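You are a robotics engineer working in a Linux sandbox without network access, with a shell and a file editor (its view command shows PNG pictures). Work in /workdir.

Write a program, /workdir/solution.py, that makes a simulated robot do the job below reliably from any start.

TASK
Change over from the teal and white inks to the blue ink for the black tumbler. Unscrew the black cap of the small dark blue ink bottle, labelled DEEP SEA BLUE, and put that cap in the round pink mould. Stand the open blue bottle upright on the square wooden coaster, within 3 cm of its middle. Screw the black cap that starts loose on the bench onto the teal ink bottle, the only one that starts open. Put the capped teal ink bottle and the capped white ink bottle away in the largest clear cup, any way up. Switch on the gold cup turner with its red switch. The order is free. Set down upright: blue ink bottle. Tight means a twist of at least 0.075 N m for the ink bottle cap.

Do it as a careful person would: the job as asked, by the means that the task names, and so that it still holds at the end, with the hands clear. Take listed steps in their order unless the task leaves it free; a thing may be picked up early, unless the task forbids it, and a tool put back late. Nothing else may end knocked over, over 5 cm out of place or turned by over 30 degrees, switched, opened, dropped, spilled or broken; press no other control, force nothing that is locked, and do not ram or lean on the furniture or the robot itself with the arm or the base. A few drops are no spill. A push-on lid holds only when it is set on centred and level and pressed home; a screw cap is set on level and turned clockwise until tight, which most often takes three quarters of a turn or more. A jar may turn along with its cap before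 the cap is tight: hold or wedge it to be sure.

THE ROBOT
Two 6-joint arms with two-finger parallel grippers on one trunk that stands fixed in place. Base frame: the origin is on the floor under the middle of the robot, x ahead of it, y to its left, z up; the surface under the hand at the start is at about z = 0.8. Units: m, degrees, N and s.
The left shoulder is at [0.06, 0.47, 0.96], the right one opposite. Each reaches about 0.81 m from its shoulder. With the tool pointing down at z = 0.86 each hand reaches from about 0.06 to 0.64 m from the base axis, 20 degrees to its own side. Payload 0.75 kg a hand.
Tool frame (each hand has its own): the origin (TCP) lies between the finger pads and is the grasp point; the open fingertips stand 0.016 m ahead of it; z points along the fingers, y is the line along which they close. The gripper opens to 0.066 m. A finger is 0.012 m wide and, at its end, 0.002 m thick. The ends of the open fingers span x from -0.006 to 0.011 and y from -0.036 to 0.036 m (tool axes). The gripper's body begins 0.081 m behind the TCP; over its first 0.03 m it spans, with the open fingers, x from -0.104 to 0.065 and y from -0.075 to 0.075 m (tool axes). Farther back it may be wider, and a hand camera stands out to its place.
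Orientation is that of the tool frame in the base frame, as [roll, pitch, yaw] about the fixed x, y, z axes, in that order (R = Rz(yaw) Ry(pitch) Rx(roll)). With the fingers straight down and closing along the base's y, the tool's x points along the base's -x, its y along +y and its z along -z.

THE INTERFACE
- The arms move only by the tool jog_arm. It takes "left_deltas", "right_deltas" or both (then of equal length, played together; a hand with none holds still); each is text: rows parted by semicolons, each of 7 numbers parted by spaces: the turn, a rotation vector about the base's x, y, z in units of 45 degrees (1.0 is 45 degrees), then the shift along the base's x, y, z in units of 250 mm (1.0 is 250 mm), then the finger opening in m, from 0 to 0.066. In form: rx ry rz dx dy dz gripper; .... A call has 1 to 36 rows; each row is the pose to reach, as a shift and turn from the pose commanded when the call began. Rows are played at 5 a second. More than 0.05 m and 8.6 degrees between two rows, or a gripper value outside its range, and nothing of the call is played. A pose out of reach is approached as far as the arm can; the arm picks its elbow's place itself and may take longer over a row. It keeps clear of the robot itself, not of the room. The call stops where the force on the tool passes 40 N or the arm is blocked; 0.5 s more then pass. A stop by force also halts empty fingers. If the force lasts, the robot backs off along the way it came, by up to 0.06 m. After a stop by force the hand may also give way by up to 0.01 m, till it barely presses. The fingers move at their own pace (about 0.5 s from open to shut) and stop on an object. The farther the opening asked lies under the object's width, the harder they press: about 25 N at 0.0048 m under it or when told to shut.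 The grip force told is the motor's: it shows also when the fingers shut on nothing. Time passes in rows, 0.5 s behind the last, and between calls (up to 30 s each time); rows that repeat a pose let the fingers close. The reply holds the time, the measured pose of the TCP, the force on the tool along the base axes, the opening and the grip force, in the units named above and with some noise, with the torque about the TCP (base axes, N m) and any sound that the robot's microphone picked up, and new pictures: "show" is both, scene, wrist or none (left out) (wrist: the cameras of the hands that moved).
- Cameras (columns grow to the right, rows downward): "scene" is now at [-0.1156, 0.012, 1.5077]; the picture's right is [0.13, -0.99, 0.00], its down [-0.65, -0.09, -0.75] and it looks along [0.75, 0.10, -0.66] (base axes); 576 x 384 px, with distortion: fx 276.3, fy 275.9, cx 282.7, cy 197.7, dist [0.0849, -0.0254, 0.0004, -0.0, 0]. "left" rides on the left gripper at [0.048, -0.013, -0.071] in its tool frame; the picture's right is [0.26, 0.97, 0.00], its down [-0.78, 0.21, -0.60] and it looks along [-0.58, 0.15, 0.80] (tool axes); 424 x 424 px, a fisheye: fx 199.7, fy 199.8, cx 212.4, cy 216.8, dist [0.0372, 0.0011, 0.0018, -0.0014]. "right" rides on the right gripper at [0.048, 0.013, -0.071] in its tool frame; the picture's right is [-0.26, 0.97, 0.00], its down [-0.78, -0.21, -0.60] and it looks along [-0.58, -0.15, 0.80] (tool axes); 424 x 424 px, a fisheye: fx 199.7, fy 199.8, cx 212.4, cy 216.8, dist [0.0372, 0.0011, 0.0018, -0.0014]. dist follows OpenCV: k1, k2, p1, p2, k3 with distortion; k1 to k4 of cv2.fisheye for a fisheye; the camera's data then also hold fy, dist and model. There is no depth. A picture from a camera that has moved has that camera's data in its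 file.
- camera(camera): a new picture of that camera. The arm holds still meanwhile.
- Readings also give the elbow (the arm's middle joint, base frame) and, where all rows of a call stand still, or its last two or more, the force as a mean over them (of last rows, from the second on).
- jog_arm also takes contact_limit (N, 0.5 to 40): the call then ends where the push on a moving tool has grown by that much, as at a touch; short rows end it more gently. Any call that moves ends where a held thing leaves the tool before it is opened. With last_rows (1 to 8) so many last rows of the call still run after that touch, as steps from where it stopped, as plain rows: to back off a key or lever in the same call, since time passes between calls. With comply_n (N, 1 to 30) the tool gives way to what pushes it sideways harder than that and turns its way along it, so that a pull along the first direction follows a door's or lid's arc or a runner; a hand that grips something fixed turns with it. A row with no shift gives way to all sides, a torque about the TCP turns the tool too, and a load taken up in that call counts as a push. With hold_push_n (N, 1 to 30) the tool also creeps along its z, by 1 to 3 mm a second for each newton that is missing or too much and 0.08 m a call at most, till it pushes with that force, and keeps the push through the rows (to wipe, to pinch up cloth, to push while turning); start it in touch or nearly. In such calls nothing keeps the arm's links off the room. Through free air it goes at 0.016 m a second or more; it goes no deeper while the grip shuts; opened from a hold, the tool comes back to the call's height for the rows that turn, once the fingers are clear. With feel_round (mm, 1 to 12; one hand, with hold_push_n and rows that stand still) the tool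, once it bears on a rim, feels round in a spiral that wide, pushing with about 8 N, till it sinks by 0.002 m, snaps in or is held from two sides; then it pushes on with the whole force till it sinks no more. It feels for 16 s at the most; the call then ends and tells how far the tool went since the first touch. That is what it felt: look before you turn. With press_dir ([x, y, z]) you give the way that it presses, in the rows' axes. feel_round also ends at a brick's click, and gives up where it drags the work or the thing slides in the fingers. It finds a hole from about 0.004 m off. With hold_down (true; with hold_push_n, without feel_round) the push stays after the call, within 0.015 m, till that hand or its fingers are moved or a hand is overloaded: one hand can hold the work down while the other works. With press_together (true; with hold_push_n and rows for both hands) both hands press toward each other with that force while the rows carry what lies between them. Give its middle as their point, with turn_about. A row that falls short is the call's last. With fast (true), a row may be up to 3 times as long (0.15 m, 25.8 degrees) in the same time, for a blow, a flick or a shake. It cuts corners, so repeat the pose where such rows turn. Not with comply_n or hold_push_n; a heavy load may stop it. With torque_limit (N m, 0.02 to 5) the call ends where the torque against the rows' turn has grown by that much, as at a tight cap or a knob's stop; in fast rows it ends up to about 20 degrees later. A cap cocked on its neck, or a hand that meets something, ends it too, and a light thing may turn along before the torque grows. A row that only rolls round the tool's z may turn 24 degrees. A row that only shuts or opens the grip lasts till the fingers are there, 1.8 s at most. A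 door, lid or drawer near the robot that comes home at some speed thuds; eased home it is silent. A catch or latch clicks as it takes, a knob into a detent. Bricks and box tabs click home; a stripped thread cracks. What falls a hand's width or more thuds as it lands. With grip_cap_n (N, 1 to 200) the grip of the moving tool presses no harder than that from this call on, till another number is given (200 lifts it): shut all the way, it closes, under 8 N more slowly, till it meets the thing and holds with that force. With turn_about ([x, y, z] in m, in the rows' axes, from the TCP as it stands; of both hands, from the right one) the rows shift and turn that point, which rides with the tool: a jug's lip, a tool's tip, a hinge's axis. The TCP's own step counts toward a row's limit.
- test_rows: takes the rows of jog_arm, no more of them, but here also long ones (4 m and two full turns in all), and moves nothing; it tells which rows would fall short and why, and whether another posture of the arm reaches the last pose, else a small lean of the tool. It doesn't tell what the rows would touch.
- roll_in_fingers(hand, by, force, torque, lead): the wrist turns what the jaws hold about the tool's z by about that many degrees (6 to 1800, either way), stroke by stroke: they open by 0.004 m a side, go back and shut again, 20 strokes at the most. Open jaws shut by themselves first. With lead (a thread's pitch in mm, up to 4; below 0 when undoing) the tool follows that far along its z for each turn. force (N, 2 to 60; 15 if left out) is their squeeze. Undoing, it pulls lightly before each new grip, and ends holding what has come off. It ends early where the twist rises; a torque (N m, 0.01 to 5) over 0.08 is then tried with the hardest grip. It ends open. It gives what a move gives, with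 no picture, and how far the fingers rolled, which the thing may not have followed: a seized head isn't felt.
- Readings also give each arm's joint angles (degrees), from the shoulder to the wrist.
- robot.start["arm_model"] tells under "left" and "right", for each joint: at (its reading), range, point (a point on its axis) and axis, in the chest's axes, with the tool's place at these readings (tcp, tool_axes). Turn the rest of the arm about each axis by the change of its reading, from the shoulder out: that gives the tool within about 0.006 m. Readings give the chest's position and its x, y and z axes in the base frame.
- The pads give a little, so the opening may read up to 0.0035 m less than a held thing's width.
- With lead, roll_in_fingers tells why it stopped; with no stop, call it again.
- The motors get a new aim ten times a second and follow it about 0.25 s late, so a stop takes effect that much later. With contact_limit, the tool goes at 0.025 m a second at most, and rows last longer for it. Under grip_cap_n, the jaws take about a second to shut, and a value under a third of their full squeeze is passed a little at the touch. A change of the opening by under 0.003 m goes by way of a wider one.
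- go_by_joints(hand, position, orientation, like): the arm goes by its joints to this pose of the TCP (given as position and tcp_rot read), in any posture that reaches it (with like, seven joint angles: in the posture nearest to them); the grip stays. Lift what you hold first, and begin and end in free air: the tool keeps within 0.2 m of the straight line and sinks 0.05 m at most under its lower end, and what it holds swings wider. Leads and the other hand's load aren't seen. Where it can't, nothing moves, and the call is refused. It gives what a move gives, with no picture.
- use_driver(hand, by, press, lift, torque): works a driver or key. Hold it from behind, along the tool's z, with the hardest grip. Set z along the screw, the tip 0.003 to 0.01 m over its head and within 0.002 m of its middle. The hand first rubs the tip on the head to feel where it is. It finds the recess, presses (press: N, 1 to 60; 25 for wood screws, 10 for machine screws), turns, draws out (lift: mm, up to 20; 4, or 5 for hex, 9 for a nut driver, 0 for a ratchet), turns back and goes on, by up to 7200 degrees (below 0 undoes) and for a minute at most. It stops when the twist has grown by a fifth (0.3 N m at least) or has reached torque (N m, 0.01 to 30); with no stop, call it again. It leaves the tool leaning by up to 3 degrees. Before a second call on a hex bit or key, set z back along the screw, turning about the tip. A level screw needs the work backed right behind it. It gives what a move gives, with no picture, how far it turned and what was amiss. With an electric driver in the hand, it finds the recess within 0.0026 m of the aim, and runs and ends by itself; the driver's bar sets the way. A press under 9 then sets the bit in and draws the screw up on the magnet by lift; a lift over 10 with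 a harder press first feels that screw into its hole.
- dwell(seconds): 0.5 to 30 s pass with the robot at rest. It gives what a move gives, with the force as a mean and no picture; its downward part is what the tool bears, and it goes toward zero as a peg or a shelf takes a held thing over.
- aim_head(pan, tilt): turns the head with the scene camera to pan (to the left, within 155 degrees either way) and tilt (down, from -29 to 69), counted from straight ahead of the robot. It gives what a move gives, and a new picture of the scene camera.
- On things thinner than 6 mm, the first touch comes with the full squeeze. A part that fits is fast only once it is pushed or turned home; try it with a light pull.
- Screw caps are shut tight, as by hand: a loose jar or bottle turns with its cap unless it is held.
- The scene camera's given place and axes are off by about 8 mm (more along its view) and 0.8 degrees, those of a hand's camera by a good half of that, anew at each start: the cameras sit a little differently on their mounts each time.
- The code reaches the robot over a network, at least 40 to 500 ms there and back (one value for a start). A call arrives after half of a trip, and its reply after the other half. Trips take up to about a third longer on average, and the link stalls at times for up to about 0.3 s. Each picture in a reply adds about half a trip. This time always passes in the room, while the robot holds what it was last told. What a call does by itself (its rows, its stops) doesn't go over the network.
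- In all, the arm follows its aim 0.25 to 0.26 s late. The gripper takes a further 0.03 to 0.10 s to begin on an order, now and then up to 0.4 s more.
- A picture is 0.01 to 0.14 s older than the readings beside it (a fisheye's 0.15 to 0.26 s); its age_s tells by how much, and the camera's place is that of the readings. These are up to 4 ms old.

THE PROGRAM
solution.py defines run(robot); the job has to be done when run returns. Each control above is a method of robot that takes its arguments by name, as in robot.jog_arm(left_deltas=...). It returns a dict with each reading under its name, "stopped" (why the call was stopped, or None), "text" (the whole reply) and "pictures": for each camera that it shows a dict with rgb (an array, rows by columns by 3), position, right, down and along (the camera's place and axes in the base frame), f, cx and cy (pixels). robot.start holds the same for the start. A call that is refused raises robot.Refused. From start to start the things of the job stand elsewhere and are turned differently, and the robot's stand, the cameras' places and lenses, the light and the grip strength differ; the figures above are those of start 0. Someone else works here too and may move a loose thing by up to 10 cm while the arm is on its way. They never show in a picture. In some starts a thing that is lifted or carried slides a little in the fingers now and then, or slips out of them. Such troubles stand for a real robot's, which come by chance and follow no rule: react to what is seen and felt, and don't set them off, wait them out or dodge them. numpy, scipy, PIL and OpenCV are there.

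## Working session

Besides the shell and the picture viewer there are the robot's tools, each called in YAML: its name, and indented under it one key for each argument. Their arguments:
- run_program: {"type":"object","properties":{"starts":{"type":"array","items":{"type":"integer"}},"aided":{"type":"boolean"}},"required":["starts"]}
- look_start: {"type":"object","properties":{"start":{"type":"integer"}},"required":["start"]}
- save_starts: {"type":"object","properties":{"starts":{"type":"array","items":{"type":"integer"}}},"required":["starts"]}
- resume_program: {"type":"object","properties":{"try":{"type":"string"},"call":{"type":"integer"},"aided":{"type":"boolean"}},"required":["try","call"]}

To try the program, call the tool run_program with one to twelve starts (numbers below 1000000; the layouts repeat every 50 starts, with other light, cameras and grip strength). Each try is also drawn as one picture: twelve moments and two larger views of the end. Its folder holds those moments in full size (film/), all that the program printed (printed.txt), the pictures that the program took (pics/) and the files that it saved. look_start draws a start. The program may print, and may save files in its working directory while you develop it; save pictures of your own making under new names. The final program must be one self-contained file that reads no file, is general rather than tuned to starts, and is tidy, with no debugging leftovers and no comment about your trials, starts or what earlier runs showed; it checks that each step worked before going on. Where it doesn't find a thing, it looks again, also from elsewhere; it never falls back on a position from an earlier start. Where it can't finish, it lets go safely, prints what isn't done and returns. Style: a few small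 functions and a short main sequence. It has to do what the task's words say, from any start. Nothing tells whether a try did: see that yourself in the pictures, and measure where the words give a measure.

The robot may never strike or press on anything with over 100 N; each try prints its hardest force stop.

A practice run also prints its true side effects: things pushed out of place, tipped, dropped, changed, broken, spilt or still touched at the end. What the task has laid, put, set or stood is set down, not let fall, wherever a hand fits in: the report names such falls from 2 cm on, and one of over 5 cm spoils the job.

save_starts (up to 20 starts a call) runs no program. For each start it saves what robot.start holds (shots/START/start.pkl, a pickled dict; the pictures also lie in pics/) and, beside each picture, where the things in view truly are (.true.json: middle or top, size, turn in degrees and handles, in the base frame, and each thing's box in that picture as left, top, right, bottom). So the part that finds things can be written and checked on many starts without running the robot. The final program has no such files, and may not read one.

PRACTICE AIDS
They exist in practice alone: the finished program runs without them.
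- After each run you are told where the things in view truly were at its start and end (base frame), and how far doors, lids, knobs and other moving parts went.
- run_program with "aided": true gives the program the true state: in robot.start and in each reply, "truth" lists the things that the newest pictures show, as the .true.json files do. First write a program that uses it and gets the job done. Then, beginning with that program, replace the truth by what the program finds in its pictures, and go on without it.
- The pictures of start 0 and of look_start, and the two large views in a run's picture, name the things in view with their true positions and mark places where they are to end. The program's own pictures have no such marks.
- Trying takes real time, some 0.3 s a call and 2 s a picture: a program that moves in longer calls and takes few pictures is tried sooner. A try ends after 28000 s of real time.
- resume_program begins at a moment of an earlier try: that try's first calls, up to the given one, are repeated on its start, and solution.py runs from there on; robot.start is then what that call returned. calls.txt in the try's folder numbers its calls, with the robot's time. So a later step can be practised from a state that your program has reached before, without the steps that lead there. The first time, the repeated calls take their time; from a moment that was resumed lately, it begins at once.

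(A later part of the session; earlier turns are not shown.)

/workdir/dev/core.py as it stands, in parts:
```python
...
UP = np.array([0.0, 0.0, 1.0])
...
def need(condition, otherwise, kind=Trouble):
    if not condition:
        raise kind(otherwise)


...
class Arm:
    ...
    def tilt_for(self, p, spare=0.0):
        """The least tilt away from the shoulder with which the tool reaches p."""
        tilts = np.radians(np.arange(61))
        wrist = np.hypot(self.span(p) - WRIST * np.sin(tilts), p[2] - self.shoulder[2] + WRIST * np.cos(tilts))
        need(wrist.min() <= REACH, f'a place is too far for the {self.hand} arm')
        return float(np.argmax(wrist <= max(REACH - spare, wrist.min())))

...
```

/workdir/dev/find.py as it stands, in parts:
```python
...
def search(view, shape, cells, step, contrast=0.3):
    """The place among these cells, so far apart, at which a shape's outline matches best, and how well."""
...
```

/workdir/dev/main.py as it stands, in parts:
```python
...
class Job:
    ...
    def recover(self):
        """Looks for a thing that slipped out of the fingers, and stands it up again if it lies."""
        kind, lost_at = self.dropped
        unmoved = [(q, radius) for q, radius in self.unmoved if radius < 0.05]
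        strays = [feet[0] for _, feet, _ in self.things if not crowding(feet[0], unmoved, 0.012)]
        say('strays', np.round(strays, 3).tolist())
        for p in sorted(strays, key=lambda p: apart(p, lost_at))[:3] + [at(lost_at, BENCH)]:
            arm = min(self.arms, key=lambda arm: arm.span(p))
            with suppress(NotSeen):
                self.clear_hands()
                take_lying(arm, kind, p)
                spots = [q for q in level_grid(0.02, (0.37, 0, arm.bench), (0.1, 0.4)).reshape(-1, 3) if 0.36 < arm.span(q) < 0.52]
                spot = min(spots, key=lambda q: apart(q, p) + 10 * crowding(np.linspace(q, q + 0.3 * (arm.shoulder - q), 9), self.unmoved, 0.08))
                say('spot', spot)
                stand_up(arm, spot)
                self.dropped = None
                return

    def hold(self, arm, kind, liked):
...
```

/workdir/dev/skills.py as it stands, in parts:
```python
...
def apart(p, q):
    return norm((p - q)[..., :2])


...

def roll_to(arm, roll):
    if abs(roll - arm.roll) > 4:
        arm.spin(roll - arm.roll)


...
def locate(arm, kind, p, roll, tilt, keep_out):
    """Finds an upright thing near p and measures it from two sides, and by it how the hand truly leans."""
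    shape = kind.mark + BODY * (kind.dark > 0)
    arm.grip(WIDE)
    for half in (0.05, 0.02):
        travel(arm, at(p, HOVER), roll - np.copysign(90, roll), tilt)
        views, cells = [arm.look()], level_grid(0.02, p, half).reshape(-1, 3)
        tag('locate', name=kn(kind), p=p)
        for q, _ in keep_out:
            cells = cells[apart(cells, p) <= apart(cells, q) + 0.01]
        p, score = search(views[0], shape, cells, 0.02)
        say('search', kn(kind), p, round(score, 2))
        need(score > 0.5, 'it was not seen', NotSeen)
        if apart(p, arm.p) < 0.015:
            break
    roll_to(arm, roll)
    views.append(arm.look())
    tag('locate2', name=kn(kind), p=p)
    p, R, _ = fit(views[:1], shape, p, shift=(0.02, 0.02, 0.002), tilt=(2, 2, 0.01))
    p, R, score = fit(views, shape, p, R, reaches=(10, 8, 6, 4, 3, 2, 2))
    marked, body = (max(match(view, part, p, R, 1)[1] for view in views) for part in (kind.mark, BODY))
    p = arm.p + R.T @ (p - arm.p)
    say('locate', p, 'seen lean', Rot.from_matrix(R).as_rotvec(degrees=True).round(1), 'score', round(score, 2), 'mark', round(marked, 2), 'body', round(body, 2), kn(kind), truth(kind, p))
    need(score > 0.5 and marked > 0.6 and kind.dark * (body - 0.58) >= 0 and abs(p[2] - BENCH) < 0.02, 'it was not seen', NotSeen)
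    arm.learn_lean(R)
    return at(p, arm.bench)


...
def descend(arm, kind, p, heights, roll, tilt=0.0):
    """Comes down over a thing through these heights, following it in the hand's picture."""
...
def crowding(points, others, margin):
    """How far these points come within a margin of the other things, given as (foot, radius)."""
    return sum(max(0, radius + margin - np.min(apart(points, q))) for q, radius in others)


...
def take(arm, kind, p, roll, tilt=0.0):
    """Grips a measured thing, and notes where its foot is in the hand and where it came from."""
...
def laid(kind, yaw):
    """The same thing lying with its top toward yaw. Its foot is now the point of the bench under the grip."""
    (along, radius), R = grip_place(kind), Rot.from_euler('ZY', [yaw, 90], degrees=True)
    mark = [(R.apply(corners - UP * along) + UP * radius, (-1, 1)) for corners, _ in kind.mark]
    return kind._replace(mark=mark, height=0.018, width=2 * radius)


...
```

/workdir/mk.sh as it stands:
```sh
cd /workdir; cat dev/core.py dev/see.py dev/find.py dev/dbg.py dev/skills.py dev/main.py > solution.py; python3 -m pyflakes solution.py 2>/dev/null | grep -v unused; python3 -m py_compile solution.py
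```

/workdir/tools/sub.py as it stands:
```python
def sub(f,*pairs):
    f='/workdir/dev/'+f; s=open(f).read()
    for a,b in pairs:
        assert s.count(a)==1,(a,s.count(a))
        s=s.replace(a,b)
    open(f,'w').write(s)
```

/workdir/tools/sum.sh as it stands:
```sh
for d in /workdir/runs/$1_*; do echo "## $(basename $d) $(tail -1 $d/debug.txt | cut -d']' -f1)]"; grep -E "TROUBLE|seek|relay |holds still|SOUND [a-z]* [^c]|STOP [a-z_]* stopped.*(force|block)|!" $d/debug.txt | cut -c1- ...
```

View /workdir/view/a.png

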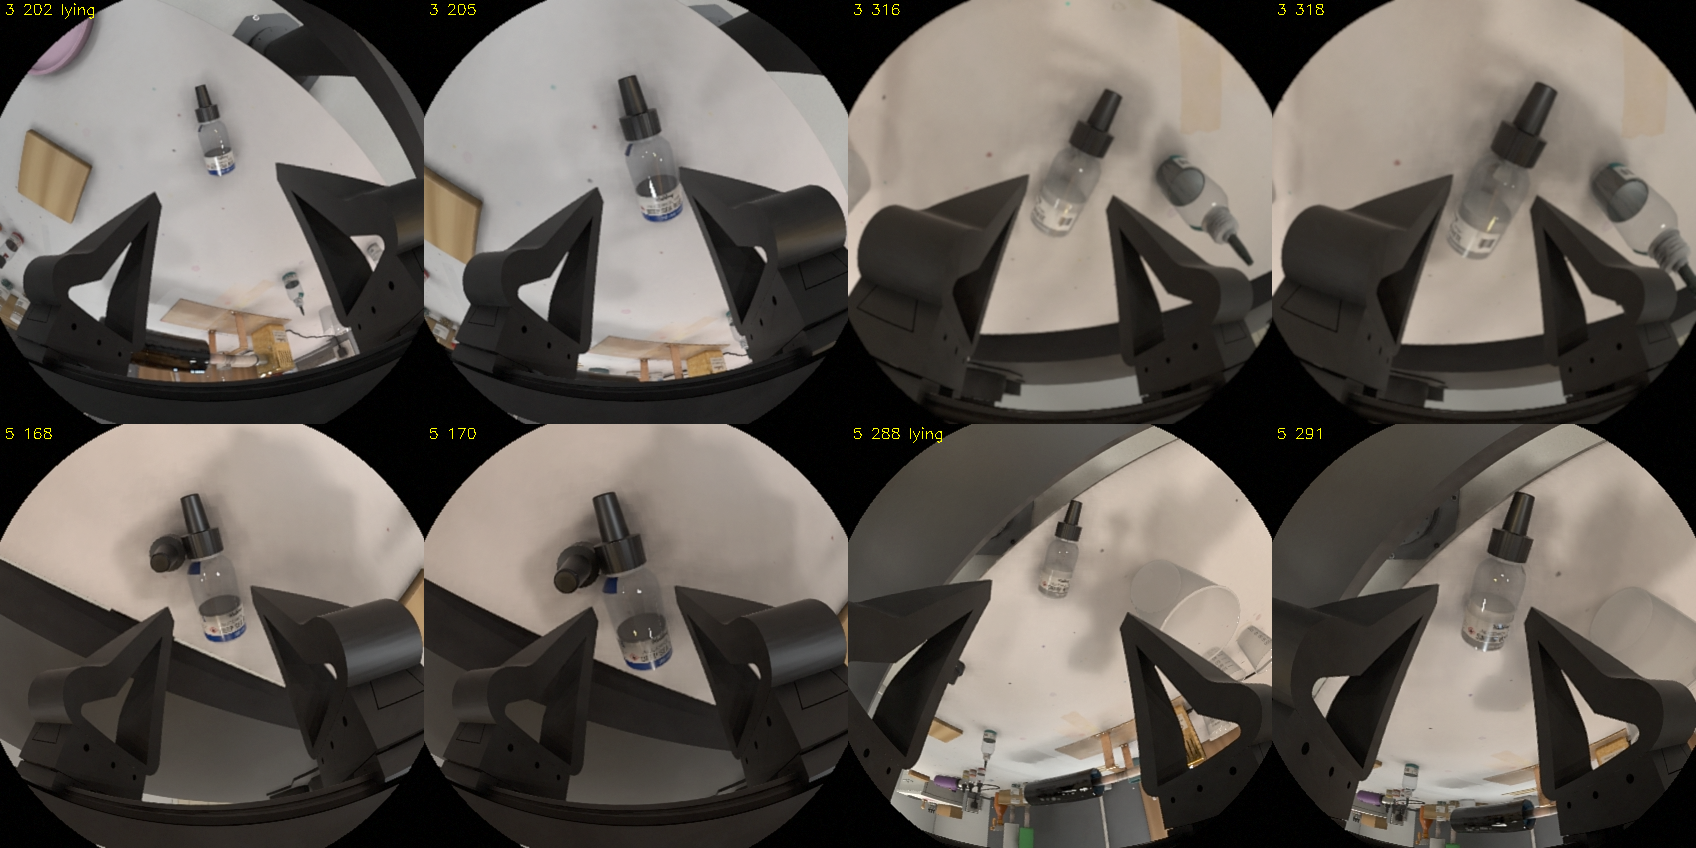

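```bash
cd /workdir/tools; cat sub.py; grep -h "locate " ../runs/02[3-6]*/debug.txt | sed -E 's/.*score ([0-9.]+)( mark ([0-9.]+))? body ([-0-9.]+) ([a-z]+).*/\5 \1 \3 \4/' | sort | awk '{a[$1]=a[$1]" "$2} END{for(k in a) print k,a[k]}'; grep -h "stands" ../runs/02[3-5]*/debug.txt | awk '{printf "%s ",$NF}'
```

```text
def sub(f,*pairs):
    f='/workdir/dev/'+f; s=open(f).read()
    for a,b in pairs:
        assert s.count(a)==1,(a,s.count(a))
        s=s.replace(a,b)
    open(f,'w').write(s)
[62  88s]
[53  71s] 75s] 76s] 76s] 76s] 81s]
[260  388s]
[224  370s]
[192  361s]
[183  341s]
[156  234s]
[129  201s]
[54  78s]
[184  304s]
[157  238s]
[148  217s] 224s]
cap  0.65 0.94 0.95 0.99 0.99 0.99 1.0
[55  76s]
[280  415s]
[235  440s]
[176  250s]
dark  0.63 0.76 0.82 0.85 0.88
[56  100s] 100s] 75s] 82s]
[186  264s]
[159  238s]
[273  410s]
[255  387s]
[246  353s]
[196  278s] 313s]
[169  319s]
white  0.8 0.82 0.84 0.9 0.93
[58  75s] 79s]
[49  66s]
[229  332s]
[179  267s] 289s]
[189  280s]
[10  13s] 13s] 13s] 13s] 13s] 14s] 15s] 15s] 15s] 17s]
[362  554s]
[200  293s]
[199  288s]
[132  194s]
[11  14s] 16s] 16s] 16s] 17s]
[404  622s]
[259  485s]
[151  226s] 247s]
[142  212s]
[133  256s]
[211  393s]
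[202  373s]
[161  232s]
[13  16s] 17s] 18s] 22s] 22s]
[107  169s]
[50  77s]
[203  284s]
[180  342s]
[162  251s]
[153  216s]
[144  218s] 226s]
[14  20s] 23s]
[51  68s] 92s]
[204  337s]
[181  257s]
[172  258s]
[163  314s]
[136  207s]
[109  156s]
[61  95s]
[52  80s]
[164  271s]
[155  291s]
[137  210s]
0.89 1.0 0.91 1.0 0.73 1.0 0.68 1.0 0.83 1.0 0.75 1.0 0.61 1.0 0.84 1.0 0.83 1.0 0.72 1.0 0.87 1.0 
```

```bash
cd /workdir; grep -h "locate " runs/02[0-5]*/debug.txt | head -8; grep -h "locate " runs/02[0-5]*/debug.txt | python3 -c "
import sys,re,collections
d=collections.defaultdict(list)
for l in sys.stdin:
    m=re.search(r'score ([0-9.]+)',l); k=re.search(r'\b(cap|white|dark|open)\b',l)
    if m: d[k and k.group(1)].append(float(m.group(1)))
for k in d: print(k,sorted(d[k]))"
```

```text
[10 15s] locate [0.3512 0.2514 0.799 ] seen lean [ 1.7  1.2 -0. ] score 0.91 body [np.float32(0.73), np.float32(0.68)] ('true', [-1.2, -1.4])
[48 76s] locate [ 0.3527 -0.1081  0.8023] seen lean [-0.1  3.2 -0.1] score 0.73 body [np.float32(0.37), np.float32(0.55)] ('true', [-2.7, 8.1])
[13 17s] locate [0.2955 0.2437 0.8023] seen lean [-4.2  0.3 -0. ] score 0.89 body [np.float32(0.81), np.float32(0.76)] ('true', [4.5, 6.3])
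[56 77s] locate [ 0.3033 -0.1029  0.8001] seen lean [-3.5  0.4 -0.1] score 0.77 body [np.float32(0.5), np.float32(0.68)] ('true', [-3.3, 2.9])
[142 213s] locate [ 0.3588 -0.0186  0.8064] seen lean [-1.6  1.7 -0.1] score 0.76 body [np.float32(0.34), np.float32(0.35)] ('true', [3.2, 8.6])
[160 236s] locate [0.3139 0.1218 0.8063] seen lean [-1.4 -1.8  0. ] score 1.0 body [np.float32(0.79), np.float32(0.25)] ('true', [6.1, 8.2])
[10 16s] locate [0.299  0.2452 0.7993] seen lean [-0.8 -0.5  0. ] score 0.88 body [np.float32(0.63), np.float32(0.67)] ('true', [1.0, 4.8])
[49 78s] locate [ 0.2996 -0.0946  0.7948] seen lean [-1.3 -3.6  0. ] score 0.7 body [np.float32(0.69), np.float32(0.72)] ('true', [0.4, -5.4])
None [0.28, 0.35, 0.52, 0.62, 0.69, 0.7, 0.7, 0.7, 0.73, 0.74, 0.76, 0.77, 0.77, 0.77, 0.81, 0.82, 0.82, 0.83, 0.83, 0.83, 0.84, 0.87, 0.88, 0.89, 0.89, 0.9, 0.91, 0.91, 0.91, 1.0, 1.0]
dark [0.58, 0.6, 0.63, 0.66, 0.66, 0.68, 0.68, 0.69, 0.69, 0.69, 0.69, 0.69, 0.7, 0.7, 0.7, 0.71, 0.71, 0.72, 0.72, 0.72, 0.72, 0.72, 0.72, 0.73, 0.73, 0.73, 0.74, 0.74, 0.74, 0.74, 0.74, 0.75, 0.75, 0.75, 0.75, 0.76, 0.76, 0.76, 0.77, 0.78, 0.78, 0.78, 0.79, 0.79, 0.79, 0.8, 0.8, 0.8, 0.8, 0.8, 0.8, 0.81, 0.81, 0.81, 0.81, 0.81, 0.82, 0.82, 0.83, 0.84, 0.84, 0.87, 0.87, 0.87, 0.87, 0.88, 0.89, 0.89, 0.9, 0.9, 0.91, 0.91, 0.91, 0.91, 0.91, 0.92, 0.92, 0.92, 0.93, 0.93, 0.94, 0.95, 0.95, 0.98, 0.98, 0.98, 0.99, 0.99, 0.99, 1.0, 1.0, 1.0, 1.0, 1.0, 1.0, 1.0, 1.0]
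```

```bash
cd /workdir/tools; python3 - <<'E'
from sub import sub
sub('skills.py',
("""    roll_to(arm, roll)
    take(arm, laid(kind, yaw), p, roll, arm.tilt_for(p + UP * 0.02))
""","""    roll_to(arm, roll)
    lying, tilt = laid(kind, yaw), arm.tilt_for(p + UP * 0.02)
    take(arm, lying, descend(arm, lying, p, (0.1, 0.075), roll, tilt), roll, tilt)
"""),
("need(score > 0.5 and marked > 0.6 and","need(score > (0.5 if kind.dark else 0.72) and marked > 0.6 and"))
sub('main.py',
("""        strays = [feet[0] for _, feet, _ in self.things if not crowding(feet[0], unmoved, 0.012)]
""","""        strays = [feet[0] for _, feet, _ in self.things if not crowding(feet[0], unmoved, 0.012) and apart(feet[0], lost_at) < 0.25]
"""),
("""                self.dropped = None
                return
""","""                self.dropped = kind, spot
                return
"""))
E
cd ..; sh mk.sh
```

```text
(no output)
```

run_program:
  starts: [21,16,20,22,23,24,25,26]
  aided: true

```text
start 21: the program ran to its end; ended at 90 s after 64 calls; force stops 1, the hardest at 40 N; side effects: none; picture: runs/027_start21/film.png
truly, at the start (base frame, m): blue ink bottle middle [0.3, -0.2, 0.843], turned -90.0 degrees; coaster mould middle [0.295, -0.441, 0.807], turned -163.0 degrees; wooden coaster middle [0.393, -0.224, 0.806], turned 75.0 degrees; teal ink bottle middle [0.444, -0.041, 0.843], turned 45.0 degrees; large mixing cup middle [0.434, 0.069, 0.845], turned -127.0 degrees; white ink bottle middle [0.3, 0.15, 0.843], turned -90.0 degrees; turner switch middle [0.65, 0.154, 0.941], turned to -12.0 degrees (shut -12.0, open 12.0); ink bottle cap middle [0.3, 0.15, 0.873], turned -90.0 degrees; ink bottle cap middle [0.3, -0.2, 0.873], turned -90.0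 degrees; ink bottle cap middle [0.32, 0.03, 0.817], turned -90.0 degrees; mixing cup middle [0.515, 0.27, 0.833], turned -94.0 degrees
truly, at the end (base frame, m): blue ink bottle middle [0.3, -0.2, 0.843], turned -90.0 degrees; coaster mould middle [0.295, -0.441, 0.807], turned -163.0 degrees; wooden coaster middle [0.393, -0.224, 0.806], turned 75.0 degrees; teal ink bottle middle [0.444, -0.041, 0.843], turned 45.0 degrees; large mixing cup middle [0.438, 0.068, 0.845], turned -130.0 degrees; white ink bottle middle [0.45, 0.057, 0.847], turned -86.0 degrees; turner switch middle [0.65, 0.154, 0.941], turned to -12.0 degrees (shut -12.0, open 12.0); ink bottle cap middle [0.45, 0.057, 0.877], turned -86.0 degrees; drive socket middle [0.65, 0.103, 0.896], turned to 0.0 degrees (shut 0.0, open 360.0); ink bottle cap middle [0.32, 0.03, 0.817], turned -90.0 degrees; turner arm middle [0.65, -0.055, 0.896], turned 90.0 degrees; cup turner middle [0.649, 0.033, 0.869], turned -90.0 degrees; ink bottle cap middle [0.3, -0.2, 0.873], turned -90.0 degrees; mixing cup middle [0.515, 0.27, 0.833], turned -94.0 degrees; black tumbler middle [0.65, -0.166, 0.895], turned 90.0 degrees; parchment sheet middle [0.665, -0.211, 0.801], its own corners [[0.502, -0.028, 0.8], [0.524, -0.412, 0.805], [0.829, -0.394, 0.805], [0.806, -0.01, 0.8]], 100% lying open
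truly, parts that move: turner switch turns from -12 (shut) to 12 (open) degrees: -12 at the start, -12 to -12 on the way, -12 at the end; drive socket turns from 0 (shut) to 360 (open) degrees: 0 at the start, 0 to 0 on the way, 0 at the end
stopped: stopped in row 5 (left hand): the force on the tool passed its limit at 40 N (the readings are from after the stop) (hand on the other arm); the commanded pose is now the measured one

start 16: the program ran to its end; ended at 399 s after 267 calls; force stops 0; side effects: none; picture: runs/027_start16/film.png
truly, at the start (base frame, m): blue ink bottle middle [0.3, -0.05, 0.843], turned -90.0 degrees; coaster mould middle [0.269, -0.277, 0.807], turned -69.0 degrees; wooden coaster middle [0.414, -0.275, 0.806], turned -85.0 degrees; teal ink bottle middle [0.281, 0.123, 0.843], turned 171.0 degrees; large mixing cup middle [0.403, 0.406, 0.845], turned 6.0 degrees; white ink bottle middle [0.3, 0.3, 0.843], turned -90.0 degrees; turner switch middle [0.65, 0.304, 0.941], turned to -12.0 degrees (shut -12.0, open 12.0); ink bottle cap middle [0.3, 0.3, 0.873], turned -90.0 degrees; ink bottle cap middle [0.32, 0.18, 0.817], turned -90.0 degrees; ink bottle cap middle [0.596, -0.429, 0.873], turned -91.0 degrees; mixing cup middle [0.515, 0.42, 0.833], turned -94.0 degrees; ink bottle cap middle [0.596, -0.379, 0.873], turned -69.0 degrees; ink bottle cap middle [0.597, -0.323, 0.873], turned -89.0 degrees; drive socket middle [0.65, 0.253, 0.896], turned to 0.0 degrees (shut 0.0, open 360.0); yellow ink bottle middle [0.596, -0.429, 0.843], turned -91.0 degrees; ink bottle cap middle [0.3, -0.05, 0.873], turned -90.0 degrees
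truly, at the end (base frame, m): blue ink bottle middle [0.41, -0.271, 0.855], turned -59.0 degrees; coaster mould middle [0.269, -0.277, 0.807], turned -69.0 degrees; wooden coaster middle [0.414, -0.275, 0.806], turned -85.0 degrees; teal ink bottle middle [0.414, 0.425, 0.847], turned 160.0 degrees; large mixing cup middle [0.41, 0.409, 0.845], turned 6.0 degrees; white ink bottle middle [0.412, 0.395, 0.847], turned -48.0 degrees; turner switch middle [0.65, 0.304, 0.941], turned to 12.0 degrees (shut -12.0, open 12.0); ink bottle cap middle [0.414, 0.425, 0.877], turned 89.0 degrees; ink bottle cap middle [0.412, 0.395, 0.877], turned -48.0 degrees; mixing cup middle [0.515, 0.42, 0.833], turned -94.0 degrees; ink bottle cap middle [0.269, -0.275, 0.821], turned -175.0 degrees; mixing cup middle [0.525, 0.505, 0.833], turned -108.0 degrees; ink bottle cap middle [0.596, -0.429, 0.873], turned -91.0 degrees; ink bottle cap middle [0.596, -0.379, 0.873], turned -69.0 degrees; ink bottle cap middle [0.597, -0.323, 0.873], turned -89.0 degrees; sponge middle [0.52, 0.66, 0.816]
truly, parts that move: turner switch turns from -12 (shut) to 12 (open) degrees: -12 at the start, -12 to 12 on the way, 12 at the end; drive socket turns from 0 (shut) to 360 (open) degrees: 0 at the start, 0 to 79.4 on the way, 79.4 at the end; kitchen scale tare button slides from 0 (shut) to 2 (open) mm: -0 at the start, -0 to -0 on the way, -0 at the end

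start 20: the program ran to its end; ended at 428 s after 295 calls; force stops 0; side effects: none; picture: runs/027_start20/film.png
truly, at the start (base frame, m): blue ink bottle middle [0.3, -0.1, 0.843], turned -90.0 degrees; coaster mould middle [0.276, -0.339, 0.807], turned -111.0 degrees; wooden coaster middle [0.425, -0.17, 0.806], turned 99.0 degrees; teal ink bottle middle [0.411, -0.035, 0.843], turned 108.0 degrees; large mixing cup middle [0.425, 0.237, 0.845], turned 145.0 degrees; white ink bottle middle [0.3, 0.25, 0.843], turned -90.0 degrees; turner switch middle [0.65, 0.254, 0.941], turned to -12.0 degrees (shut -12.0, open 12.0); ink bottle cap middle [0.3, 0.25, 0.873], turned -90.0 degrees; ink bottle cap middle [0.32, 0.13, 0.817], turned -90.0 degrees; ink bottle cap middle [0.596, -0.479, 0.873], turned -91.0 degrees; ink bottle cap middle [0.596, -0.429, 0.873], turned -69.0 degrees; ink bottle cap middle [0.597, -0.373, 0.873], turned -89.0 degrees; ink bottle cap middle [0.3, -0.1, 0.873], turned -90.0 degrees; mixing cup middle [0.515, 0.37, 0.833], turned -94.0 degrees; yellow ink bottle middle [0.596, -0.479, 0.843], turned -91.0 degrees; orange ink bottle middle [0.596, -0.429, 0.843], turned -69.0 degrees
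truly, at the end (base frame, m): blue ink bottle middle [0.422, -0.174, 0.855], turned -43.0 degrees; coaster mould middle [0.276, -0.339, 0.807], turned -111.0 degrees; wooden coaster middle [0.425, -0.17, 0.806], turned 99.0 degrees; teal ink bottle middle [0.441, 0.251, 0.847], turned 95.0 degrees; large mixing cup middle [0.432, 0.238, 0.845], turned 140.0 degrees; white ink bottle middle [0.423, 0.225, 0.847], turned -87.0 degrees; turner switch middle [0.65, 0.254, 0.941], turned to 12.0 degrees (shut -12.0, open 12.0); ink bottle cap middle [0.278, -0.339, 0.821], turned -177.0 degrees; ink bottle cap middle [0.441, 0.251, 0.877], turned -122.0 degrees; mixing cup middle [0.525, 0.455, 0.833], turned -108.0 degrees; ink bottle cap middle [0.423, 0.225, 0.877], turned -87.0 degrees; mixing cup middle [0.515, 0.37, 0.833], turned -94.0 degrees; ink bottle cap middle [0.596, -0.479, 0.873], turned -91.0 degrees; ink bottle cap middle [0.596, -0.429, 0.873], turned -69.0 degrees; sponge middle [0.52, 0.61, 0.816]; ink bottle cap middle [0.597, -0.373, 0.873], turned -89.0 degrees
truly, parts that move: turner switch turns from -12 (shut) to 12 (open) degrees: -12 at the start, -12 to 12 on the way, 12 at the end; drive socket turns from 0 (shut) to 360 (open) degrees: 0 at the start, 0 to 81.1 on the way, 81.1 at the end

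start 22: the program ran to its end; ended at 574 s after 359 calls; force stops 0; side effects: none; picture: runs/027_start22/film.png
truly, at the start (base frame, m): blue ink bottle middle [0.3, -0.2, 0.843], turned -90.0 degrees; coaster mould middle [0.246, -0.354, 0.807], turned 75.0 degrees; wooden coaster middle [0.417, -0.287, 0.806], turned -7.0 degrees; teal ink bottle middle [0.38, -0.136, 0.843], turned -51.0 degrees; large mixing cup middle [0.438, 0.166, 0.845], turned -107.0 degrees; white ink bottle middle [0.3, 0.15, 0.843], turned -90.0 degrees; turner switch middle [0.65, 0.154, 0.941], turned to -12.0 degrees (shut -12.0, open 12.0); ink bottle cap middle [0.3, 0.15, 0.873], turned -90.0 degrees; ink bottle cap middle [0.3, -0.2, 0.873], turned -90.0 degrees; ink bottle cap middle [0.32, 0.03, 0.817], turned -90.0 degrees; mixing cup middle [0.515, 0.27, 0.833], turned -94.0 degrees
truly, at the end (base frame, m): blue ink bottle middle [0.423, -0.289, 0.855], turned -41.0 degrees; coaster mould middle [0.247, -0.348, 0.807], turned 75.0 degrees; wooden coaster middle [0.418, -0.287, 0.806], turned -7.0 degrees; teal ink bottle middle [0.456, 0.177, 0.847], turned -54.0 degrees; large mixing cup middle [0.445, 0.165, 0.845], turned -105.0 degrees; white ink bottle middle [0.436, 0.152, 0.847], turned -75.0 degrees; turner switch middle [0.65, 0.154, 0.941], turned to 12.0 degrees (shut -12.0, open 12.0); ink bottle cap middle [0.253, -0.355, 0.821], turned -172.0 degrees; sponge middle [0.52, 0.51, 0.816]; used cup middle [0.5, 0.625, 0.833], turned -110.0 degrees; mixing cup middle [0.525, 0.355, 0.833], turned -108.0 degrees; ink bottle cap middle [0.597, -0.473, 0.873], turned -89.0 degrees; ink bottle cap middle [0.596, -0.529, 0.873],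 turned -69.0 degrees; ink bottle cap middle [0.596, -0.579, 0.873], turned -91.0 degrees; mixing cup middle [0.515, 0.27, 0.833], turned -94.0 degrees; ink bottle cap middle [0.456, 0.177, 0.877], turned 93.0 degrees
truly, parts that move: turner switch turns from -12 (shut) to 12 (open) degrees: -12 at the start, -12 to 12 on the way, 12 at the end; drive socket turns from 0 (shut) to 360 (open) degrees: 0 at the start, 0 to 81.8 on the way, 81.8 at the end
put_cap_on_teal: the cap caught on the neck

start 23: the program ran to its end; ended at 713 s after 390 calls; force stops 0; side effects: none; picture: runs/027_start23/film.png
truly, at the start (base frame, m): blue ink bottle middle [0.3, -0.15, 0.843], turned -90.0 degrees; coaster mould middle [0.248, -0.421, 0.807], turned -8.0 degrees; wooden coaster middle [0.425, -0.384, 0.806], turned 42.0 degrees; teal ink bottle middle [0.296, -0.002, 0.843], turned -41.0 degrees; large mixing cup middle [0.388, 0.161, 0.845], turned -59.0 degrees; white ink bottle middle [0.3, 0.2, 0.843], turned -90.0 degrees; turner switch middle [0.65, 0.204, 0.941], turned to -12.0 degrees (shut -12.0, open 12.0); ink bottle cap middle [0.3, -0.15, 0.873], turned -90.0 degrees; ink bottle cap middle [0.3, 0.2, 0.873], turned -90.0 degrees; ink bottle cap middle [0.32, 0.08, 0.817], turned -90.0 degrees
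truly, at the end (base frame, m): blue ink bottle middle [0.43, -0.379, 0.855], turned -60.0 degrees; coaster mould middle [0.252, -0.415, 0.807], turned -8.0 degrees; wooden coaster middle [0.426, -0.384, 0.806], turned 42.0 degrees; teal ink bottle middle [0.404, 0.166, 0.847], turned -66.0 degrees; large mixing cup middle [0.394, 0.157, 0.845], turned -60.0 degrees; white ink bottle middle [0.383, 0.146, 0.847], turned -120.0 degrees; turner switch middle [0.65, 0.204, 0.941], turned to 12.0 degrees (shut -12.0, open 12.0); ink bottle cap middle [0.257, -0.413, 0.821], turned 167.0 degrees; mixing cup middle [0.525, 0.405, 0.833], turned -108.0 degrees; sponge middle [0.52, 0.56, 0.816]; ink bottle cap middle [0.596, -0.479, 0.873], turned -69.0 degrees; mixing cup middle [0.515, 0.32, 0.833], turned -94.0 degrees; ink bottle cap middle [0.597, -0.423, 0.873], turned -89.0 degrees; ink bottle cap middle [0.596, -0.529, 0.873], turned -91.0 degrees; ink bottle cap middle [0.404, 0.166, 0.877], turned -21.0 degrees; used cup middle [0.5, 0.675, 0.833], turned -110.0 degrees
truly, parts that move: turner switch turns from -12 (shut) to 12 (open) degrees: -12 at the start, -12 to 12 on the way, 12 at the end; drive socket turns from 0 (shut) to 360 (open) degrees: 0 at the start, 0 to 88.1 on the way, 88.1 at the end; kitchen scale tare button slides from 0 (shut) to 2 (open) mm: -0 at the start, -0 to -0 on the way, -0 at the end
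put_cap_on_teal: it was not found
put_cap_on_teal: the cap caught on the neck

start 24: the program ran to its end; ended at 402 s after 257 calls; force stops 0; side effects: none; picture: runs/027_start24/film.png
truly, at the start (base frame, m): blue ink bottle middle [0.3, -0.15, 0.843], turned -90.0 degrees; coaster mould middle [0.358, -0.43, 0.807], turned -49.0 degrees; wooden coaster middle [0.408, -0.145, 0.806], turned 35.0 degrees; teal ink bottle middle [0.261, -0.036, 0.843], turned -171.0 degrees; large mixing cup middle [0.404, 0.32, 0.845], turned 35.0 degrees; white ink bottle middle [0.3, 0.2, 0.843], turned -90.0 degrees; turner switch middle [0.65, 0.204, 0.941], turned to -12.0 degrees (shut -12.0, open 12.0); ink bottle cap middle [0.3, 0.2, 0.873], turned -90.0 degrees; ink bottle cap middle [0.3, -0.15, 0.873], turned -90.0 degrees; ink bottle cap middle [0.32, 0.08, 0.817], turned -90.0 degrees; mixing cup middle [0.515, 0.32, 0.833], turned -94.0 degrees; drive socket middle [0.65, 0.153, 0.896], turned to 0.0 degrees (shut 0.0, open 360.0)
truly, at the end (base frame, m): blue ink bottle middle [0.407, -0.139, 0.855], turned -30.0 degrees; coaster mould middle [0.359, -0.43, 0.807], turned -49.0 degrees; wooden coaster middle [0.408, -0.145, 0.806], turned 35.0 degrees; teal ink bottle middle [0.412, 0.335, 0.847], turned -177.0 degrees; large mixing cup middle [0.407, 0.32, 0.845], turned 43.0 degrees; white ink bottle middle [0.403, 0.306, 0.847], turned -58.0 degrees; turner switch middle [0.65, 0.204, 0.941], turned to 12.0 degrees (shut -12.0, open 12.0); ink bottle cap middle [0.412, 0.335, 0.877], turned -106.0 degrees; ink bottle cap middle [0.403, 0.306, 0.877], turned -58.0 degrees; ink bottle cap middle [0.36, -0.42, 0.821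], turned 167.0 degrees; mixing cup middle [0.525, 0.405, 0.833], turned -108.0 degrees; sponge middle [0.52, 0.56, 0.816]; mixing cup middle [0.515, 0.32, 0.833], turned -94.0 degrees; ink bottle cap middle [0.596, -0.479, 0.873], turned -69.0 degrees; ink bottle cap middle [0.596, -0.529, 0.873], turned -91.0 degrees; ink bottle cap middle [0.597, -0.423, 0.873], turned -89.0 degrees
truly, parts that move: turner switch turns from -12 (shut) to 12 (open) degrees: -12 at the start, -12 to 12 on the way, 12 at the end; drive socket turns from 0 (shut) to 360 (open) degrees: 0 at the start, 0 to 81.1 on the way, 81.1 at the end; kitchen scale tare button slides from 0 (shut) to 2 (open) mm: -0 at the start, -0 to -0 on the way, -0 at the end

start 25: the program ran to its end; ended at 617 s after 367 calls; force stops 2, the hardest at 43 N; side effects: none; picture: runs/027_start25/film.png
truly, at the start (base frame, m): blue ink bottle middle [0.3, -0.1, 0.843], turned -90.0 degrees; coaster mould middle [0.27, -0.368, 0.807], turned -75.0 degrees; wooden coaster middle [0.423, -0.123, 0.806], turned -79.0 degrees; teal ink bottle middle [0.295, 0.034, 0.843], turned 74.0 degrees; large mixing cup middle [0.448, 0.15, 0.845], turned 3.0 degrees; white ink bottle middle [0.3, 0.25, 0.843], turned -90.0 degrees; turner switch middle [0.65, 0.254, 0.941], turned to -12.0 degrees (shut -12.0, open 12.0); ink bottle cap middle [0.3, 0.25, 0.873], turned -90.0 degrees; ink bottle cap middle [0.32, 0.13, 0.817], turned -90.0 degrees; ink bottle cap middle [0.596, -0.479, 0.873], turned -91.0 degrees; ink bottle cap middle [0.596, -0.429, 0.873], turned -69.0 degrees; ink bottle cap middle [0.3, -0.1, 0.873], turned -90.0 degrees; ink bottle cap middle [0.597, -0.373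, 0.873], turned -89.0 degrees; mixing cup middle [0.515, 0.37, 0.833], turned -94.0 degrees; yellow ink bottle middle [0.596, -0.479, 0.843], turned -91.0 degrees; drive socket middle [0.65, 0.203, 0.896], turned to 0.0 degrees (shut 0.0, open 360.0)
truly, at the end (base frame, m): blue ink bottle middle [0.421, -0.129, 0.855], turned -38.0 degrees; coaster mould middle [0.27, -0.364, 0.807], turned -75.0 degrees; wooden coaster middle [0.423, -0.123, 0.806], turned -79.0 degrees; teal ink bottle middle [0.469, 0.157, 0.847], turned 23.0 degrees; large mixing cup middle [0.455, 0.15, 0.845], turned -5.0 degrees; white ink bottle middle [0.443, 0.141, 0.847], turned -97.0 degrees; turner switch middle [0.65, 0.254, 0.941], turned to 12.0 degrees (shut -12.0, open 12.0); ink bottle cap middle [0.267, -0.352, 0.821], turned -131.0 degrees; mixing cup middle [0.525, 0.455, 0.833], turned -108.0 degrees; mixing cup middle [0.515, 0.37, 0.833], turned -94.0 degrees; ink bottle cap middle [0.596, -0.479, 0.873], turned -91.0 degrees; ink bottle cap middle [0.596, -0.429, 0.873], turned -69.0 degrees; sponge middle [0.52, 0.61, 0.816]; ink bottle cap middle [0.597, -0.373, 0.873], turned -89.0 degrees; yellow ink bottle middle [0.596, -0.479, 0.843], turned -91.0 degrees; orange ink bottle middle [0.596, -0.429, 0.843], turned -69.0 degrees
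truly, parts that move: turner switch turns from -12 (shut) to 12 (open) degrees: -12 at the start, -12 to 12 on the way, 12 at the end; drive socket turns from 0 (shut) to 360 (open) degrees: 0 at the start, 0 to 86.9 on the way, 86.9 at the end
put_blue_cap_in_mould: stopped in row 8 (right hand): the force on the tool passed its limit at 43 N (the readings are from after the stop); the commanded pose is now the measured one
put_blue_cap_in_mould: stopped in row 8 (right hand): the force on the tool passed its limit at 43 N (the readings are from after the stop); the commanded pose is now the measured one

start 26: the program ran to its end; ended at 504 s after 350 calls; force stops 0; side effects: none; picture: runs/027_start26/film.png
truly, at the start (base frame, m): blue ink bottle middle [0.3, -0.1, 0.843], turned -90.0 degrees; coaster mould middle [0.255, -0.318, 0.807], turned 136.0 degrees; wooden coaster middle [0.438, -0.172, 0.806], turned -89.0 degrees; teal ink bottle middle [0.266, 0.098, 0.843], turned 150.0 degrees; large mixing cup middle [0.394, 0.165, 0.845], turned -173.0 degrees; white ink bottle middle [0.3, 0.25, 0.843], turned -90.0 degrees; turner switch middle [0.65, 0.254, 0.941], turned to -12.0 degrees (shut -12.0, open 12.0); ink bottle cap middle [0.3, 0.25, 0.873], turned -90.0 degrees; ink bottle cap middle [0.32, 0.13, 0.817], turned -90.0 degrees; mixing cup middle [0.515, 0.37, 0.833], turned -94.0 degrees; ink bottle cap middle [0.596, -0.479, 0.873], turned -91.0 degrees; ink bottle cap middle [0.596, -0.429, 0.873], turned -69.0 degrees; ink bottle cap middle [0.597, -0.373, 0.873], turned -89.0 degrees; mixing cup middle [0.525, 0.455, 0.833], turned -108.0 degrees; drive socket middle [0.65, 0.203, 0.896], turned to 0.0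 degrees (shut 0.0, open 360.0); yellow ink bottle middle [0.596, -0.479, 0.843], turned -91.0 degrees
truly, at the end (base frame, m): blue ink bottle middle [0.433, -0.173, 0.855], turned -44.0 degrees; coaster mould middle [0.255, -0.318, 0.807], turned 136.0 degrees; wooden coaster middle [0.438, -0.172, 0.806], turned -89.0 degrees; teal ink bottle middle [0.411, 0.176, 0.847], turned 102.0 degrees; large mixing cup middle [0.401, 0.166, 0.845], turned -177.0 degrees; white ink bottle middle [0.391, 0.156, 0.847], turned -95.0 degrees; turner switch middle [0.65, 0.254, 0.941], turned to 12.0 degrees (shut -12.0, open 12.0); ink bottle cap middle [0.25, -0.318, 0.821], turned -178.0 degrees; mixing cup middle [0.525, 0.455, 0.833], turned -108.0 degrees; mixing cup middle [0.515, 0.37, 0.833], turned -94.0 degrees; ink bottle cap middle [0.596, -0.479, 0.873], turned -91.0 degrees; ink bottle cap middle [0.596, -0.429, 0.873], turned -69.0 degrees; ink bottle cap middle [0.411, 0.176, 0.877], turned -54.0 degrees; sponge middle [0.52, 0.61, 0.816]; ink bottle cap middle [0.597, -0.373, 0.873], turned -89.0 degrees; ink bottle cap middle [0.391, 0.156, 0.877], turned -95.0 degrees
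truly, parts that move: turner switch turns from -12 (shut) to 12 (open) degrees: -12 at the start, -12 to 12 on the way, 12 at the end; drive socket turns from 0 (shut) to 360 (open) degrees: 0 at the start, 0 to 79.6 on the way, 79.6 at the end; kitchen scale tare button slides from 0 (shut) to 2 (open) mm: -0 at the start, -0 to -0 on the way, -0 at the end
put_white_in_cup: stopped in row 8 (left hand): the held thing left the tool; the commanded pose is now the measured one
```

```bash
cd /workdir; sh tools/sum.sh 027 200; echo; tail -32 runs/027_start21/debug.txt | cut -c1-220; tail -25 runs/027_start21/calls.txt | cut -c1-200
```

```text
## 027_start16 [263 390s]
h 0.63 h 0.96 row 7 
## 027_start20 [291 420s]
[160 225s] relay right 0.0 [ 0.414  -0.0381  0.7976] [0.33   0.02   0.7976] True
h 0.66 h 0.97 row 9 
## 027_start21 [64 90s]
[15 23s] seek failed white [ 0.4274 -0.0277  0.8   ]
[64 90s] STOP jog_arm stopped in row 5 (left hand): the force on the tool passed its limit at 40 N (the readings are from after the stop) (hand on the other arm); the commanded pose is now the measure
[64 90s] GAVE UP! stopped in row 5 (left hand): the force on the tool passed its limit at 40 N (the readings are from after the stop) (hand on the other arm); the commanded pose is now the measured on

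## 027_start22 [355 565s]
[152 233s] relay right 0.0 [ 0.3839 -0.1383  0.8011] [ 0.27   -0.01    0.8011] True
[211 327s] TROUBLE the cap caught on the neck
h 0.52 h 0.95 row 10 
## 027_start23 [386 703s]
[168 302s] seek failed cap [0.3117 0.0749 0.8   ]
[174 311s] seek failed cap [ 0.2929 -0.004   0.8   ]
[174 311s] TROUBLE it was not found
[239 423s] TROUBLE the cap caught on the neck
h 0.48 h 0.98 row 11 
## 027_start24 [253 393s]
h 0.39 h 0.99 row 9 
## 027_start25 [363 608s]
[135 214s] STOP jog_arm stopped in row 8 (right hand): the force on the tool passed its limit at 43 N (the readings are from after the stop); the commanded pose is now the measured one
[135 214s] TROUBLE stopped in row 8 (right hand): the force on the tool passed its limit at 43 N (the readings are from after the stop); the commanded pose is now the measured one
[182 302s] STOP jog_arm stopped in row 8 (right hand): the force on the tool passed its limit at 43 N (the readings are from after the stop); the commanded pose is now the measured one
[182 302s] TROUBLE stopped in row 8 (right hand): the force on the tool passed its limit at 43 N (the readings are from after the stop); the commanded pose is now the measured one
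h 0.49 h 0.89 row 7 
## 027_start26 [346 496s]
[25 29s] TROUBLE stopped in row 8 (left hand): the held thing left the tool; the commanded pose is now the measured one
[114 162s] seek failed dark [0.3031 0.1313 0.8   ]
h 0.58 h 0.97 row 7 

[2 2s] calib left [ 4.3  1.5 -2.6] 0.95
[4 4s] calib right [-6.1 -3.7  8.2] 0.98
[4 4s] ===== put_white_in_cup
[10 17s] search white [ 0.4487 -0.0453  0.8   ] 0.77
[13 21s] search white [ 0.4528 -0.0514  0.8   ] 0.7
[15 23s] locate [ 0.4337 -0.0364  0.8001] seen lean [-11.7 -16.1  -0.5] score 0.4 mark 0.68 body 0.05 white None
[15 23s] seek failed white [ 0.4274 -0.0277  0.8   ]
[19 31s] search white [0.2994 0.1507 0.8   ] 0.99
[22 35s] search white [0.2991 0.1515 0.8   ] 0.98
[24 37s] locate [0.3002 0.1496 0.7963] seen lean [ 1.  -0.1 -0. ] score 0.89 mark 0.98 body 0.2 white ('true', [-0.2, 0.4])
[27 41s]   track drift [ 1.2  0.8 -1.2] off [ -0.8   0.  110.3] 0.91
[29 43s]   track drift [-0.5  0.6 -0.2] off [ 1.4 -1.1 86.5] 0.96
[31 45s]   track drift [ 0.3 -0.2  0.1] off [ 0.3 -0.1 79. ] 0.98
[33 47s]   track drift [0.  0.8 0.1] off [-0.6  0.4 74.2] 0.98
[34 49s] take white roll 90 width 0.0208 foot [ 2.7  0.  74.2] force 33.0
[35 49s] taken | tcp [0.298 0.15  0.873] roll 89 w 0.0208 Fz 0.1 Mz 0.01 | white [0.299, 0.15, 0.843] tilt 1 yaw -90 cap [0, 1, 30] tilt 1 rel 0
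[39 56s] above [0.4324 0.0691 0.8   ] 0.94
[44 62s] above [0.4324 0.0691 0.8   ] 0.88
[46 64s]   cup [2.  1.3 0. ] 1.0
[48 67s]   cup [0. 0. 0.] 1.0
[50 69s]   cup [ 0.2 -0.1  0. ] 1.0
[52 74s]   touch -6.0 [15.   2.   0.3]
[53 74s] in cup | tcp [0.435 0.059 0.876] roll 89 w 0.0207 Fz 2.6 Mz -0.04 | white [0.437, 0.058, 0.847] tilt 2 yaw -84 cap [-1, 1, 30] tilt 2 rel 0 in cup [0.434, 0.069, 0.845]
[62 88s] let go | tcp [0.461 0.064 0.928] roll 93 w 0.0339 Fz -4.6 Mz -0.22 | white [0.45, 0.057, 0.847] tilt 0 yaw -86 cap [0, 0, 30] tilt 0 rel 0 in cup [0.438, 0.068, 0.845]
[63 88s]   cup [ 5.1 -2.3  0. ] 0.86
[64 90s] STOP jog_arm stopped in row 5 (left hand): the force on the tool passed its limit at 40 N (the readings are from after the stop) (hand on the other arm); the commanded pose is now the measured one
[64 90s] GAVE UP! stopped in row 5 (left hand): the force on the tool passed its limit at 40 N (the readings are from after the stop) (hand on the other arm); the commanded pose is now the measured one
40 58.1 s jog_arm
41 59.1 s jog_arm
42 60.2 s jog_arm
43 61.8 s jog_arm
44 62.0 s camera
45 64.5 s jog_arm
46 64.6 s camera
47 66.8 s jog_arm
48 66.9 s camera
49 68.9 s jog_arm
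50 69.1 s camera
51 71.3 s jog_arm
52 73.6 s jog_arm
53 73.7 s camera
54 75.5 s jog_arm
55 77.1 s jog_arm
56 79.4 s jog_arm
57 81.1 s jog_arm
58 82.7 s jog_arm
59 84.6 s jog_arm
60 86.3 s jog_arm
61 87.9 s jog_arm
62 88.1 s camera
63 88.3 s camera
64 90.0 s jog_arm
```

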